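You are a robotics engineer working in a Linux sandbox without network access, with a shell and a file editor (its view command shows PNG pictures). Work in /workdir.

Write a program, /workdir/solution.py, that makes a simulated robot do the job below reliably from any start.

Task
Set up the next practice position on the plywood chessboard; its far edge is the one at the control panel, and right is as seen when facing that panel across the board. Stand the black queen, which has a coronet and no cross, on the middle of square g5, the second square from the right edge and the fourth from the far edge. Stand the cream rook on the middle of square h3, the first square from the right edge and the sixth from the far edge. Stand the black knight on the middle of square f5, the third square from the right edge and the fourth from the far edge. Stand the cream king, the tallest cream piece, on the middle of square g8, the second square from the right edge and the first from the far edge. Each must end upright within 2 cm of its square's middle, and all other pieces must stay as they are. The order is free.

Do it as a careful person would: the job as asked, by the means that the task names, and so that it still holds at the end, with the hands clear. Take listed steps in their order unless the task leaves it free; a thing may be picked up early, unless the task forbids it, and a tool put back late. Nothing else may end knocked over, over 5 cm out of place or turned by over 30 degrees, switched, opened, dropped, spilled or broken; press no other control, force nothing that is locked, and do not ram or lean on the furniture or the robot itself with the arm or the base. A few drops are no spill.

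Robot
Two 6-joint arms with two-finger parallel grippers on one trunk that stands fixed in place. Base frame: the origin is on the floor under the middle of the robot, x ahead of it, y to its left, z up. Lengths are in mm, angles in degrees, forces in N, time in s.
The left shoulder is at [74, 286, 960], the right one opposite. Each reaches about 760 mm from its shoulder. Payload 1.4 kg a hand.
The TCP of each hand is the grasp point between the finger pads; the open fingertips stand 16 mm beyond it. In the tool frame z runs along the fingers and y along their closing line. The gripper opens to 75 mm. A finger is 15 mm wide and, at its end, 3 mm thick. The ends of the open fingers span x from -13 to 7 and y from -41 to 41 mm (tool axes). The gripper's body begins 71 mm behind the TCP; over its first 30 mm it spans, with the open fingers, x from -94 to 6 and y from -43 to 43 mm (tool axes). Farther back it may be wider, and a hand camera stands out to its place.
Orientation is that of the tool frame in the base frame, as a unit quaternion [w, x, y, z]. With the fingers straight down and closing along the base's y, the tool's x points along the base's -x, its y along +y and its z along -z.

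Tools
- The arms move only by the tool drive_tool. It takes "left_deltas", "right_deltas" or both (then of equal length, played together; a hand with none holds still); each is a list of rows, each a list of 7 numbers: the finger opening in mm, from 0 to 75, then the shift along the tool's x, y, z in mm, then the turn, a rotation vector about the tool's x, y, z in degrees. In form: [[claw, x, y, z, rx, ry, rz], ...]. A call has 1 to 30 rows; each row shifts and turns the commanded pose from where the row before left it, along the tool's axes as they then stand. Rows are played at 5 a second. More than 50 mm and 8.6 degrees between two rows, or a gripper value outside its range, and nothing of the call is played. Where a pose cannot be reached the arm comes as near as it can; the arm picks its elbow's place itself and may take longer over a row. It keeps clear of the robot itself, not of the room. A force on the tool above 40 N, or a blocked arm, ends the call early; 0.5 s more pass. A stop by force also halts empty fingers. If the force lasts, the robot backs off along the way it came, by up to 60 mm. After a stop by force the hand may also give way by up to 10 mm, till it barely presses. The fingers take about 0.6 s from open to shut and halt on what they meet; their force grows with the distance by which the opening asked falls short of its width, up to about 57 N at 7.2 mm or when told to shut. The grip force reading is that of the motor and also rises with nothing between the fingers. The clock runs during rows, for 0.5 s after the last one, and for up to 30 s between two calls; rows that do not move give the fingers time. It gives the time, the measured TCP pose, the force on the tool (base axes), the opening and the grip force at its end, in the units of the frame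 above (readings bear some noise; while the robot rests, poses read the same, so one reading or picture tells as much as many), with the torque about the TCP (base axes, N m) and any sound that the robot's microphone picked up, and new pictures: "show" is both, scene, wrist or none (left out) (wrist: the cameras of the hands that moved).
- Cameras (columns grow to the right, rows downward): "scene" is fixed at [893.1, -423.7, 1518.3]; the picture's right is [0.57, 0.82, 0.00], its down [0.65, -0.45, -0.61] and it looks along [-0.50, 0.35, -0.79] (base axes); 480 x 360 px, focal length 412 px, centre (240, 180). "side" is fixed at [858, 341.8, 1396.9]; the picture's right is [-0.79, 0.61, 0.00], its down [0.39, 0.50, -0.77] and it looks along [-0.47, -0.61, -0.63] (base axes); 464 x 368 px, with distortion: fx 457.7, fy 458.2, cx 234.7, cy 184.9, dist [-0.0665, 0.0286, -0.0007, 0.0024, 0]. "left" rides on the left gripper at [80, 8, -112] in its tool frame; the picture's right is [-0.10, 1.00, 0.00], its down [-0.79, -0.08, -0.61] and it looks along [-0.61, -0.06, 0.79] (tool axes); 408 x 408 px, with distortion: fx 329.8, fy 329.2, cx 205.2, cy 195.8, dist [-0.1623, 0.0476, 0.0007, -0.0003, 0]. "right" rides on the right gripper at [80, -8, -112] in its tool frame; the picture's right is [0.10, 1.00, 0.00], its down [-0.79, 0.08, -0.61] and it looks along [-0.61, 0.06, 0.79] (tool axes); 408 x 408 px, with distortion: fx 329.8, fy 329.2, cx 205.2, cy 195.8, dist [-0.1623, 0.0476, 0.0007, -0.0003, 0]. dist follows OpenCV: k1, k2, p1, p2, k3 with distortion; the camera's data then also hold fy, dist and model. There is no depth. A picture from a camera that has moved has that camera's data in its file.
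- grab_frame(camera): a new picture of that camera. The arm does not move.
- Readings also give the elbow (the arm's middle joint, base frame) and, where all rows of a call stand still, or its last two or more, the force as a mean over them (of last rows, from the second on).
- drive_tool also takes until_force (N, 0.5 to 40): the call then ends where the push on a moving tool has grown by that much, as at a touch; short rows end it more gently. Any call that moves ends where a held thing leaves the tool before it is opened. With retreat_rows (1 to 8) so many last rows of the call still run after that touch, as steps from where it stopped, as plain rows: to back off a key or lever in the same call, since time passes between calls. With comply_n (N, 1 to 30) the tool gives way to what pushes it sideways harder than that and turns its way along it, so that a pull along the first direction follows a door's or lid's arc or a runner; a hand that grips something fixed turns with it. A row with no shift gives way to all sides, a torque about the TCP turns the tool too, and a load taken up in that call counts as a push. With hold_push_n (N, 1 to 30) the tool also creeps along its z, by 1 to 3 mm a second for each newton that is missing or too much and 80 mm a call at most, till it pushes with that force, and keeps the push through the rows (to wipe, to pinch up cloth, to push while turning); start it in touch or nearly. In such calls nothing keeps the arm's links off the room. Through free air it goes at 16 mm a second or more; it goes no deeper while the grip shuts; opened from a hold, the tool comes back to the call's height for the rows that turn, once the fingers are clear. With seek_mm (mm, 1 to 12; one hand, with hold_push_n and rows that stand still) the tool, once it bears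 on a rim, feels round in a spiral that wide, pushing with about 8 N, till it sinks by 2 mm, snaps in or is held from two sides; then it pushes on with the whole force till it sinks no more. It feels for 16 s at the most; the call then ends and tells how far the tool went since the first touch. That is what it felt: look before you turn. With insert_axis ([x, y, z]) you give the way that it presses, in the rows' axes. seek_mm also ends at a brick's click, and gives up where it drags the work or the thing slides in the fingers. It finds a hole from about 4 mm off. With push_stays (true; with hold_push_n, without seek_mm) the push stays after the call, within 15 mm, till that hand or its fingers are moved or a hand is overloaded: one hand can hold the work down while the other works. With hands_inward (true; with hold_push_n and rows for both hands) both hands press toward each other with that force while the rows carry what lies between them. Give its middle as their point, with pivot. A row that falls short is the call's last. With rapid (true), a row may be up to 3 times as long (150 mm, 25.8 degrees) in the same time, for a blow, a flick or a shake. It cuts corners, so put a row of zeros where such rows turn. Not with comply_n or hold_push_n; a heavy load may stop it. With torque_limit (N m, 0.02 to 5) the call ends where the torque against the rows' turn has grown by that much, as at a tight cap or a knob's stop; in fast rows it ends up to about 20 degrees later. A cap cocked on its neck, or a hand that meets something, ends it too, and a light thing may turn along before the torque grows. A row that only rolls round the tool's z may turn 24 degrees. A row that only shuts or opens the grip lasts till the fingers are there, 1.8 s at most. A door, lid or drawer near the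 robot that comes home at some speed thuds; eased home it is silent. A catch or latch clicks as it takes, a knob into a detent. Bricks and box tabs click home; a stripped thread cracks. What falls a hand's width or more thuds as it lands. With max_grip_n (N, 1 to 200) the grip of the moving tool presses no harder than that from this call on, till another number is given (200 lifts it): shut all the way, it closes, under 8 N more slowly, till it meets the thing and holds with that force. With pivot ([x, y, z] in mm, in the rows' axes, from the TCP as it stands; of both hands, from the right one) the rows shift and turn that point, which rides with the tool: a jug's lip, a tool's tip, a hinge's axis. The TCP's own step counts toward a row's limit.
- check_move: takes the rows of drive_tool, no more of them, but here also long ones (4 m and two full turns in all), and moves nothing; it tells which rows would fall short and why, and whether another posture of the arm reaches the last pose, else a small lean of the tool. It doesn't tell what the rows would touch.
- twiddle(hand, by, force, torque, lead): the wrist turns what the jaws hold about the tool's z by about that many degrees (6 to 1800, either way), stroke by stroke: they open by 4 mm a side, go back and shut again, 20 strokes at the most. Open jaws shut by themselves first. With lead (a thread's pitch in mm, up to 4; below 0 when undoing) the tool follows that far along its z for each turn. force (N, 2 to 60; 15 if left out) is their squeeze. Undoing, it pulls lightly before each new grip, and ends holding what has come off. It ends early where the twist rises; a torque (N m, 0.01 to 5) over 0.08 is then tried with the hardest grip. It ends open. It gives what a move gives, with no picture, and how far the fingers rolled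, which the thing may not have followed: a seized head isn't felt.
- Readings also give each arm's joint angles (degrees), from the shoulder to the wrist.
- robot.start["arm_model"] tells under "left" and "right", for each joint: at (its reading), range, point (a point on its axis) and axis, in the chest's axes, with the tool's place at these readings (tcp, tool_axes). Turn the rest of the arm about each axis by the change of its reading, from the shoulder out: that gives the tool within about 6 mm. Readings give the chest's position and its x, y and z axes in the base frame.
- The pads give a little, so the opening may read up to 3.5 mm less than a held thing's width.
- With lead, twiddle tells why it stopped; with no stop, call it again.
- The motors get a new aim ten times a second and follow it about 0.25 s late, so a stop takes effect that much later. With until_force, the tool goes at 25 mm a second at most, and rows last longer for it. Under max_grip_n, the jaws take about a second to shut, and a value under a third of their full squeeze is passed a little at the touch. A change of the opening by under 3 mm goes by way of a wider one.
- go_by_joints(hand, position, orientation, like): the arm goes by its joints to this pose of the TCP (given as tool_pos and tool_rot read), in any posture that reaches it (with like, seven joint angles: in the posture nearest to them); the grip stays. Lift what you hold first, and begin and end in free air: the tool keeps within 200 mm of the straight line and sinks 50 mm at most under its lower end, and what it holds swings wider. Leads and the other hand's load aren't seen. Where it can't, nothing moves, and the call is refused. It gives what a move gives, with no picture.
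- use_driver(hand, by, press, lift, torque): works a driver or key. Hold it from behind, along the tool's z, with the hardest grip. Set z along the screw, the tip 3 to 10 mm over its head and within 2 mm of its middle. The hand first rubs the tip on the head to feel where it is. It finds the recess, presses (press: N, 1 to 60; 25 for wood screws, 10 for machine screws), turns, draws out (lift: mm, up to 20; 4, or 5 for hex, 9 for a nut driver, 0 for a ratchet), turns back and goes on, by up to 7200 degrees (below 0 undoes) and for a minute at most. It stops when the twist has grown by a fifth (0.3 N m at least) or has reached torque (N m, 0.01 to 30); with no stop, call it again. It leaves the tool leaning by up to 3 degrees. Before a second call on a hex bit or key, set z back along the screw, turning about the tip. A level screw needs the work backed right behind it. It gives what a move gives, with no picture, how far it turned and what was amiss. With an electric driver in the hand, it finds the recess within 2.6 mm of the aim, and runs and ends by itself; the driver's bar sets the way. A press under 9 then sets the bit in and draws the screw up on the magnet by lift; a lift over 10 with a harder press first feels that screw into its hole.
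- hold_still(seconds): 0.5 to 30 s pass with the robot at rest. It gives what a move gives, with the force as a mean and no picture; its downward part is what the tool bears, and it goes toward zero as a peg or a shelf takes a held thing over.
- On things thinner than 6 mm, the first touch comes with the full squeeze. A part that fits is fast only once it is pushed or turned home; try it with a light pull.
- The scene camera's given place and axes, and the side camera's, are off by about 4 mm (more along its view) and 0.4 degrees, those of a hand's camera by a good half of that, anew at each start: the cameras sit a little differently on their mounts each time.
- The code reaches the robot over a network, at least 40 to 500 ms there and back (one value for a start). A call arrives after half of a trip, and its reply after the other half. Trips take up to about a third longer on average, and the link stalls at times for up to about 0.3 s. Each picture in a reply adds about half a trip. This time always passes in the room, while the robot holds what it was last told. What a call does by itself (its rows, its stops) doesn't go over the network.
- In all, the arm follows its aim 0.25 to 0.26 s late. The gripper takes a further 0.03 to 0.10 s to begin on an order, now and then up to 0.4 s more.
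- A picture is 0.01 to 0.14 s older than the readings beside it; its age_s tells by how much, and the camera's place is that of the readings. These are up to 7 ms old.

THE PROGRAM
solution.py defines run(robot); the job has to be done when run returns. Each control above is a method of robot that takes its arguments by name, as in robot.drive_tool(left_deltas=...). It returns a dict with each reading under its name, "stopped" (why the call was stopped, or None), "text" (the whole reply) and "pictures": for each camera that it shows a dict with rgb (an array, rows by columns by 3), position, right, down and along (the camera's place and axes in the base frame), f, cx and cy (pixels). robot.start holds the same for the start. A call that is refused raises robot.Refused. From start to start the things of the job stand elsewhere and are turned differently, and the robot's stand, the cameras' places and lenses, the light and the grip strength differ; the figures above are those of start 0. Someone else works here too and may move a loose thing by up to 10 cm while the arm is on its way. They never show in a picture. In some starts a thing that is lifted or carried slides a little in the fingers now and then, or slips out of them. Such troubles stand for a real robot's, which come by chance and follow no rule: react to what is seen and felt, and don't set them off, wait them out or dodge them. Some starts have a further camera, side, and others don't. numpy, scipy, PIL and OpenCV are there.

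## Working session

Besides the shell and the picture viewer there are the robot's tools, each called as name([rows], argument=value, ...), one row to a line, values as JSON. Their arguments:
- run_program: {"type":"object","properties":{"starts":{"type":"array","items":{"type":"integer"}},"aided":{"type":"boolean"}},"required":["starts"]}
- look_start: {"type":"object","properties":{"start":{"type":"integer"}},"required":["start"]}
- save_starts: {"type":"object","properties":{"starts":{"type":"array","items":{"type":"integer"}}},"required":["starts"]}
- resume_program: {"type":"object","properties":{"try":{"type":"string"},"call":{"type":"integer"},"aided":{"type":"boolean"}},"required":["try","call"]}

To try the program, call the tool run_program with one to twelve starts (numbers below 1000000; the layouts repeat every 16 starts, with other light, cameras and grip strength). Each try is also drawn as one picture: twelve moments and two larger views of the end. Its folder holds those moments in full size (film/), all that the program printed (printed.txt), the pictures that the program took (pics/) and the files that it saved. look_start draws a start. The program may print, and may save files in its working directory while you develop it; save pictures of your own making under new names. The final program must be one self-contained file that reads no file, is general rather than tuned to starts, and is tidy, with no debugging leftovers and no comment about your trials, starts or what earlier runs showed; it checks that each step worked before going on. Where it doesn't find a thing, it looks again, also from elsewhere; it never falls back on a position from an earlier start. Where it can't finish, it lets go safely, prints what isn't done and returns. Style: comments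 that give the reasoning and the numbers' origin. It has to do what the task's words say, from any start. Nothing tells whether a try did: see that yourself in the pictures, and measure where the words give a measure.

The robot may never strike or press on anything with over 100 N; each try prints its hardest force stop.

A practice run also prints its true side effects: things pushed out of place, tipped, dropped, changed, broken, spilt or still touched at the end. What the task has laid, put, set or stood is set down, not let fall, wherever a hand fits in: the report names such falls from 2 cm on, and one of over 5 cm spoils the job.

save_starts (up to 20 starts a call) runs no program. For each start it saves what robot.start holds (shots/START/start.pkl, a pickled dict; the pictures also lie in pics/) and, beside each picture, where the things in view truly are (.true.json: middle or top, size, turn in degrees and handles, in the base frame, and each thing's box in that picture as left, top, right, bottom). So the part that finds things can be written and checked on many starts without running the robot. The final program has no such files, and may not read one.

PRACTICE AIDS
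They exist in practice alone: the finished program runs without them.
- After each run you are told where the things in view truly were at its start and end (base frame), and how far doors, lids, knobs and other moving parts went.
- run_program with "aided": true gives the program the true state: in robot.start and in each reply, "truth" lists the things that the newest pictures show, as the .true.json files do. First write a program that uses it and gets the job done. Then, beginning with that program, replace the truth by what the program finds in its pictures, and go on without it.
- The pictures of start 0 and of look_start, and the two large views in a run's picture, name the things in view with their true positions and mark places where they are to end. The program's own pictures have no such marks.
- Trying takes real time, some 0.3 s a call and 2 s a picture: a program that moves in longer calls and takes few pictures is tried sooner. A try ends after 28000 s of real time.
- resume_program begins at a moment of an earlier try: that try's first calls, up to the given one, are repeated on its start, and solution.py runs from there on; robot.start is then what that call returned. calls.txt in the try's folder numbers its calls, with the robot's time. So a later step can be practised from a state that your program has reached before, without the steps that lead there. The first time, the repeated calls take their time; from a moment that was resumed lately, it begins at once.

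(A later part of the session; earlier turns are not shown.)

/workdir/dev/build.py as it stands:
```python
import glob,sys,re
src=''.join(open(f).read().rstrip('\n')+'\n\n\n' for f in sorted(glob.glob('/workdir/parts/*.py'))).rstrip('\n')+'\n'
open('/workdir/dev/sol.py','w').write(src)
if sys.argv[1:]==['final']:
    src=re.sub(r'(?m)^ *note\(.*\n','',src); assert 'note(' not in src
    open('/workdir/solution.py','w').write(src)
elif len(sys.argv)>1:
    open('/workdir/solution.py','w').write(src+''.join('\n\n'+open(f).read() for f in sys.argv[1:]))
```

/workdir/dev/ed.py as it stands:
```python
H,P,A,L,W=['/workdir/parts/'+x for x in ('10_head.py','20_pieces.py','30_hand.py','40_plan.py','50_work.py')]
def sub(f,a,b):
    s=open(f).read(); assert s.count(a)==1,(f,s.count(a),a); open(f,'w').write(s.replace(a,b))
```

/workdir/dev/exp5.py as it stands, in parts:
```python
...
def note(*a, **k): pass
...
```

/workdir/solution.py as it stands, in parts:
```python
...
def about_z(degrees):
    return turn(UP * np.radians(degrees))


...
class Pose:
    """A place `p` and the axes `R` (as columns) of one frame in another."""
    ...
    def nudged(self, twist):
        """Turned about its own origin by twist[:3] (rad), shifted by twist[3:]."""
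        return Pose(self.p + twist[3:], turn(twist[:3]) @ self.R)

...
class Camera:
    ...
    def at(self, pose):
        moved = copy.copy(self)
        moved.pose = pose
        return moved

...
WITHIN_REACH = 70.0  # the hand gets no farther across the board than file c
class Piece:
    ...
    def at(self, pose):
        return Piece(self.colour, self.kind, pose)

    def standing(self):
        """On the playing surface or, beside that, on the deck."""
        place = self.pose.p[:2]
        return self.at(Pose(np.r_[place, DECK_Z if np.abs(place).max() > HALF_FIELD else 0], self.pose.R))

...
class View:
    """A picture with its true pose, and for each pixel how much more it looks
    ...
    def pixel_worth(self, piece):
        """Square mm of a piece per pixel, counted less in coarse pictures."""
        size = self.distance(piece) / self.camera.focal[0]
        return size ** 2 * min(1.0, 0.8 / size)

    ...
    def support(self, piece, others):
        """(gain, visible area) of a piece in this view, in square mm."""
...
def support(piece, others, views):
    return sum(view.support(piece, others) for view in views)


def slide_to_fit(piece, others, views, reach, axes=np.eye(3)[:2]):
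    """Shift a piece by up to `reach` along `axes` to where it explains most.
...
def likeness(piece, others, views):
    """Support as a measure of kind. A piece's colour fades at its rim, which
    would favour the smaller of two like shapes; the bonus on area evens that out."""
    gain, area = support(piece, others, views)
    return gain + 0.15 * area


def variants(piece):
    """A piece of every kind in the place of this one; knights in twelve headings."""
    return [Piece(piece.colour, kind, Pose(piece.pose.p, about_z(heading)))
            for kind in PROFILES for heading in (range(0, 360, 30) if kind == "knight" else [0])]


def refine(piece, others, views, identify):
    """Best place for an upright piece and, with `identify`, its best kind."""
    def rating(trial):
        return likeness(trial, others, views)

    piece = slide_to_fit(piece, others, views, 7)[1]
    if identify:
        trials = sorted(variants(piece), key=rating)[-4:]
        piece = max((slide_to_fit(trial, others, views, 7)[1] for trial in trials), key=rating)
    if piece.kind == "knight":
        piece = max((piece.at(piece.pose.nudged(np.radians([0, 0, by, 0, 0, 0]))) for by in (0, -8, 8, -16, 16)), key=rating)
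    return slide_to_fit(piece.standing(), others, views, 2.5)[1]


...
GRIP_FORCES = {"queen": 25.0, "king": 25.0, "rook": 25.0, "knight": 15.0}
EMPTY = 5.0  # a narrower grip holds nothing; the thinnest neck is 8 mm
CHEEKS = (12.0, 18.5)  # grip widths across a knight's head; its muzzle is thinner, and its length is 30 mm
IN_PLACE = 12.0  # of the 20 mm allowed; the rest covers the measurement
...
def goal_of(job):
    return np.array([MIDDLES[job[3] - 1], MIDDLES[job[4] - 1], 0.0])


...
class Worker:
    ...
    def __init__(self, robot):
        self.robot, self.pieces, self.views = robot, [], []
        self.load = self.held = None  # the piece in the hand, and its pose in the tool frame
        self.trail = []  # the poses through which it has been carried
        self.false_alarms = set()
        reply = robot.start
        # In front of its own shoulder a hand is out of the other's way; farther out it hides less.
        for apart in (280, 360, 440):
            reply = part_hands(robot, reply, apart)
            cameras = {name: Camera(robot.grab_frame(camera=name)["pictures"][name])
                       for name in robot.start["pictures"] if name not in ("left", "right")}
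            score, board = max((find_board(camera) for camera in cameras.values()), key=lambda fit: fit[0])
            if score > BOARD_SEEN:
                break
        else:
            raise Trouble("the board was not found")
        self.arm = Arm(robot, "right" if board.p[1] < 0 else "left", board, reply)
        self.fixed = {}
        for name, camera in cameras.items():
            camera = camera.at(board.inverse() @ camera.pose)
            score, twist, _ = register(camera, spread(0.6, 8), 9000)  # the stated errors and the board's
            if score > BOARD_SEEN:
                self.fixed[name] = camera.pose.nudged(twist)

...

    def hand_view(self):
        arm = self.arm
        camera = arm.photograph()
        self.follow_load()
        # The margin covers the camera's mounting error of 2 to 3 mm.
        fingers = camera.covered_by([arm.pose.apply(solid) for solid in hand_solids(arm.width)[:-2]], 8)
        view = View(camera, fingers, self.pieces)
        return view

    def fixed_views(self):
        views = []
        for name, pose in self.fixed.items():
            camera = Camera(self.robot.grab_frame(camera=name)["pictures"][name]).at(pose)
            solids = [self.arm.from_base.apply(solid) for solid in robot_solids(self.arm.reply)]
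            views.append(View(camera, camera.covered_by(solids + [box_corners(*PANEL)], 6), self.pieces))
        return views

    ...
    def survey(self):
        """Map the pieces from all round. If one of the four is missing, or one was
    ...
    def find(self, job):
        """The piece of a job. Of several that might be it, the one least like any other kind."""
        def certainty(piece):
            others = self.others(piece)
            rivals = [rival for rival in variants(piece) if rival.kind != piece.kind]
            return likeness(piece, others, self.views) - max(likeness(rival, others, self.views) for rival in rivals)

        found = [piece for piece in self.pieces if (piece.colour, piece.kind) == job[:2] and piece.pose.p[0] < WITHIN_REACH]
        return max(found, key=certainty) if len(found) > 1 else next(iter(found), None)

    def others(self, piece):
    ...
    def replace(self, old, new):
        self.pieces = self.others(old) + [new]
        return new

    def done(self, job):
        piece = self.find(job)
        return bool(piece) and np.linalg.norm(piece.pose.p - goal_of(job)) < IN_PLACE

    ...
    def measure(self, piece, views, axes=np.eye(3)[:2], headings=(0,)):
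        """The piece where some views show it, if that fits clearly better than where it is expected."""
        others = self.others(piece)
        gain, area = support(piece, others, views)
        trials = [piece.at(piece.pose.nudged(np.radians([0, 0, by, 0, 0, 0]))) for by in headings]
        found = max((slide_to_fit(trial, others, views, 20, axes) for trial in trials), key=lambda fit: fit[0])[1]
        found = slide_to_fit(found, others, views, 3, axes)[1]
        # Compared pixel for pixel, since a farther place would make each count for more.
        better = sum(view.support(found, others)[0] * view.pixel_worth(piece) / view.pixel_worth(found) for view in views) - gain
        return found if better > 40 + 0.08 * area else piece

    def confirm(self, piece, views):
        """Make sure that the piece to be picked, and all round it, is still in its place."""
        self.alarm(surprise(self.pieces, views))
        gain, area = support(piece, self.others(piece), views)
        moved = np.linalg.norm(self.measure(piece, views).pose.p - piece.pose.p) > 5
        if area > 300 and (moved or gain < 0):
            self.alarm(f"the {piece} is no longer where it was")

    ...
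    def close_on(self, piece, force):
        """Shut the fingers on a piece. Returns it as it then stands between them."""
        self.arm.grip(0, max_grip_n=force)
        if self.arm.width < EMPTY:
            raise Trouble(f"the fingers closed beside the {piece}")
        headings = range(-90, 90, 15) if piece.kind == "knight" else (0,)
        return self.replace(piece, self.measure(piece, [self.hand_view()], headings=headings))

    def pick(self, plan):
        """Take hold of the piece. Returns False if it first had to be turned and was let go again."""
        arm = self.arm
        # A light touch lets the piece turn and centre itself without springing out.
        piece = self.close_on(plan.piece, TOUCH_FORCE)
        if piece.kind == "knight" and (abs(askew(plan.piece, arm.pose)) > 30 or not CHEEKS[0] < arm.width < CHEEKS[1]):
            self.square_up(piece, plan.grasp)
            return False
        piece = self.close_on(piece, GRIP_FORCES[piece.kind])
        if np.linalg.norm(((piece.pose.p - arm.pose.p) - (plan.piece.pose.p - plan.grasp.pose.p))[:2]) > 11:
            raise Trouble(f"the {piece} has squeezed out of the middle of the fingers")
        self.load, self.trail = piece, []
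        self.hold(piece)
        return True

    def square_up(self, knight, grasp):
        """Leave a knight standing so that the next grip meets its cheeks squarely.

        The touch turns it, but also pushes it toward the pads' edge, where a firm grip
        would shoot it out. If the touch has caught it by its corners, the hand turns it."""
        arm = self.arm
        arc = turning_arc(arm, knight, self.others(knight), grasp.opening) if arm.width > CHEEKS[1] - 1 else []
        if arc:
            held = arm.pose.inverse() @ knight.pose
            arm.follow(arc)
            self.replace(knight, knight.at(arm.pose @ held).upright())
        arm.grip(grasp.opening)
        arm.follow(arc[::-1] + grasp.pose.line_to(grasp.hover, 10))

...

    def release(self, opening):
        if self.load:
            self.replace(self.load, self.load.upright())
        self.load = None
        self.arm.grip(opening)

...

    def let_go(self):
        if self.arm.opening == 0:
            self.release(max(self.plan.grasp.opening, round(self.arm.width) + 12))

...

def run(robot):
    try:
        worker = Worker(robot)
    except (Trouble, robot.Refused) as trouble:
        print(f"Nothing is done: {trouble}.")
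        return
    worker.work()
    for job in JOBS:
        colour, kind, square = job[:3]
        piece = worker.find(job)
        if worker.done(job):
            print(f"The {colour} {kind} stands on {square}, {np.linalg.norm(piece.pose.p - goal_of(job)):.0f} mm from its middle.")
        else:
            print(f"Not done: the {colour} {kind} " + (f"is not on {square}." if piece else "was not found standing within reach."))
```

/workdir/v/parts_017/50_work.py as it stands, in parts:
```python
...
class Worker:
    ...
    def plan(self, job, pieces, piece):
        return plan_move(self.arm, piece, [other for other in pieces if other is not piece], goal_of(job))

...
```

```bash
cd /workdir; export OMP_NUM_THREADS=1; for d in runs/025* runs/026*; do awk '/PLAN/{k=($0~/knight/)} /play/{w=$0} /gripped/{if(k){match(w,/ w [0-9.]+/); printf "%s", substr(w,RSTART+2,RLENGTH-2)}}' $d/trace.txt; echo -n " |"; done; echo
cat > /tmp/e3.py <<'EOF'
import sys; sys.path.insert(0,'/workdir/dev')
from ed import *
sub(W,'CHEEKS = (12.0, 18.5)  # grip widths across a knight\'s head; its muzzle is thinner, and its length is 30 mm',
      'CHEEKS = (12.0, 19.5)  # grip widths across a knight\'s head and neck; its muzzle is thinner, its length 30 mm')
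sub(W,'if arm.width > CHEEKS[1] - 1 else []','if arm.width > CHEEKS[1] else []')
sub(W,'self.robot, self.pieces, self.views = robot, [], []','self.robot, self.pieces, self.views, self.plan = robot, [], [], None')
sub(W,'''        found = [piece for piece in self.pieces if (piece.colour, piece.kind) == job[:2] and piece.pose.p[0] < WITHIN_REACH]
''','''        found = [piece for piece in self.pieces
                 if (piece.colour, piece.kind) == job[:2] and piece.pose.p[0] < WITHIN_REACH]
''')
sub(W,'''        better = sum(view.support(found, others)[0] * view.pixel_worth(piece) / view.pixel_worth(found) for view in views) - gain
''','''        better = sum(view.support(found, others)[0] * view.pixel_worth(piece) / view.pixel_worth(found)
                     for view in views) - gain
''')
sub(W,'''        return found if better > 40 + 0.08 * area else piece
''','''        return found if better > 40 + 0.08 * area else piece  # the outlines' own errors gain less than this
''')
sub(W,'''        if worker.done(job):
            print(f"The {colour} {kind} stands on {square}, {np.linalg.norm(piece.pose.p - goal_of(job)):.0f} mm from its middle.")
        else:
            print(f"Not done: the {colour} {kind} " + (f"is not on {square}." if piece else "was not found standing within reach."))''',
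'''        if not piece:
            print(f"Not done: the {colour} {kind} was not found standing within reach.")
        elif not worker.done(job):
            print(f"Not done: the {colour} {kind} is not on {square}.")
        else:
            miss = np.linalg.norm(piece.pose.p - goal_of(job))
            print(f"The {colour} {kind} stands on {square}, {miss:.0f} mm from its middle.")''')
sub(P,'''        piece = max((piece.at(piece.pose.nudged(np.radians([0, 0, by, 0, 0, 0]))) for by in (0, -8, 8, -16, 16)), key=rating)
''','''        piece = max((piece.turned(by) for by in (0, -8, 8, -16, 16)), key=rating)
''')
sub(P,'''    def standing(self):
''','''    def turned(self, degrees):
        return self.at(Pose(self.pose.p, about_z(degrees) @ self.pose.R))

    def standing(self):
''')
sub(W,'''        trials = [piece.at(piece.pose.nudged(np.radians([0, 0, by, 0, 0, 0]))) for by in headings]
        found = max((slide_to_fit(trial, others, views, 20, axes) for trial in trials), key=lambda fit: fit[0])[1]
''','''        fits = [slide_to_fit(piece.turned(by), others, views, 20, axes) for by in headings]
        found = max(fits, key=lambda fit: fit[0])[1]
''')
sub(P,'''    def rating(trial):
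        return likeness(trial, others, views)
''','''    def rating(candidate):
        return likeness(candidate, others, views)
''')
sub(P,'''        trials = sorted(variants(piece), key=rating)[-4:]
        piece = max((slide_to_fit(trial, others, views, 7)[1] for trial in trials), key=rating)
''','''        candidates = sorted(variants(piece), key=rating)[-4:]
        piece = max((slide_to_fit(candidate, others, views, 7)[1] for candidate in candidates), key=rating)
''')
sub(W,'''        """Make sure that the piece to be picked, and all round it, is still in its place."""
''','''        """Make sure that the piece to be picked, and all round it, is still in its place.
        A shift of 5 mm would use up half of the gap to the fingers."""
''')
sub(W,'''        piece = self.close_on(piece, GRIP_FORCES[piece.kind])
        if np.linalg.norm(((piece.pose.p - arm.pose.p) - (plan.piece.pose.p - plan.grasp.pose.p))[:2]) > 11:
''','''        piece = self.close_on(piece, GRIP_FORCES[piece.kind])
        off_centre = (piece.pose.p - arm.pose.p) - (plan.piece.pose.p - plan.grasp.pose.p)
        if np.linalg.norm(off_centre[:2]) > 11:  # half a pad's width and the doubt of the measurement
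''')
sub(W,'''        # A light touch lets the piece turn and centre itself without springing out.
''','''        # A light touch lets the piece turn and centre itself without springing out.
        # Up to 30 degrees askew, a knight's head stays between the pads as it turns.
''')
sub(W,'''    def release(self, opening):
''','''    def release(self, opening):
        """Open the fingers; a load that was held stays on the map, standing."""
''')
sub(W,'''    def let_go(self):
''','''    def let_go(self):
        """Open shut fingers, but only so far that they keep clear of the neighbours."""
''')
sub(W,'''    def hand_view(self):
''','''    def hand_view(self):
        """A picture from the hand, less what the fingers hide."""
''')
sub(W,'''    def fixed_views(self):
''','''    def fixed_views(self):
        """A picture from each fixed camera, less what the robot and the panel hide."""
''')
sub(W,'''def run(robot):
''','''def run(robot):
    """Do the job, then tell how each piece stands in the last survey."""
''')
EOF
python3 /tmp/e3.py; python3 - <<'EOF'
s=open('/workdir/dev/build.py').read()
s=s.replace("assert 'note(' not in src","assert 'note(' not in src\n    src=src.replace('view = View(camera, fingers, self.pieces)\\n        return view','return View(camera, fingers, self.pieces)')")
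open('/workdir/dev/build.py','w').write(s)
EOF
python3 dev/build.py final; awk 'length>120{print FNR": "length}' solution.py; python3 -c "import solution"; grep -n "return View" solution.py; grep -n -i -E "start\b" solution.py | cut -c1-140; cp solution.py v/final_1.py; cp -r parts v/parts_027
```

```text
 16.2 14.6 14.5 | 15.7 17.8 17.1 | 16.4 17.2 15.8 | 31.6 16.8 17.1 16.8 | 15.4 16.1 15.6 | 14.3 14.8 14.6 15.7 15.1 | 15.6 15.8 15.2 | 13.6 15.7 15.4 | 17.3 16.9 | 15.9 15.7 | 15.5 15.2 | 16.2 15.9 | 16.0 15.3 | 17.4 15.8 | 16.2 15.9 | 16.0 14.8 | 15.5 15.3 | 15.2 14.4 | 17.1 15.7 | 14.8 14.8 |
1274:        return View(camera, fingers, self.pieces)
720:    def __init__(self, start, hand, from_base):
721:        model = start["arm_model"][hand]
722:        chest = from_base @ Pose(start["chest position"], np.transpose(start["chest axes"]))
817:        self.kinematics = Kinematics(robot.start, hand, self.from_base)
819:        self.mount = tool_reading(robot.start, hand).inverse() @ Camera(robot.start["pictures"][hand]).pose
821:        self.aim = self.angles  # the joint angles last commanded, which the rows start from
1087:    start, step, height = grasp.pose.p, 3 * CELL, stands[0].pose.p[2]
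1088:    span = 4 * np.rint((np.sort([start, stands[0].pose.p], 0) + [[-80], [80]] - start) / (4 * step))
1089:    lines = [start[k] + step * np.arange(span[0, k], span[1, k] + 1) for k in range(2)]
1246:        reply = robot.start
1251:                       for name in robot.start["pictures"] if name not in ("left", "right")}
```

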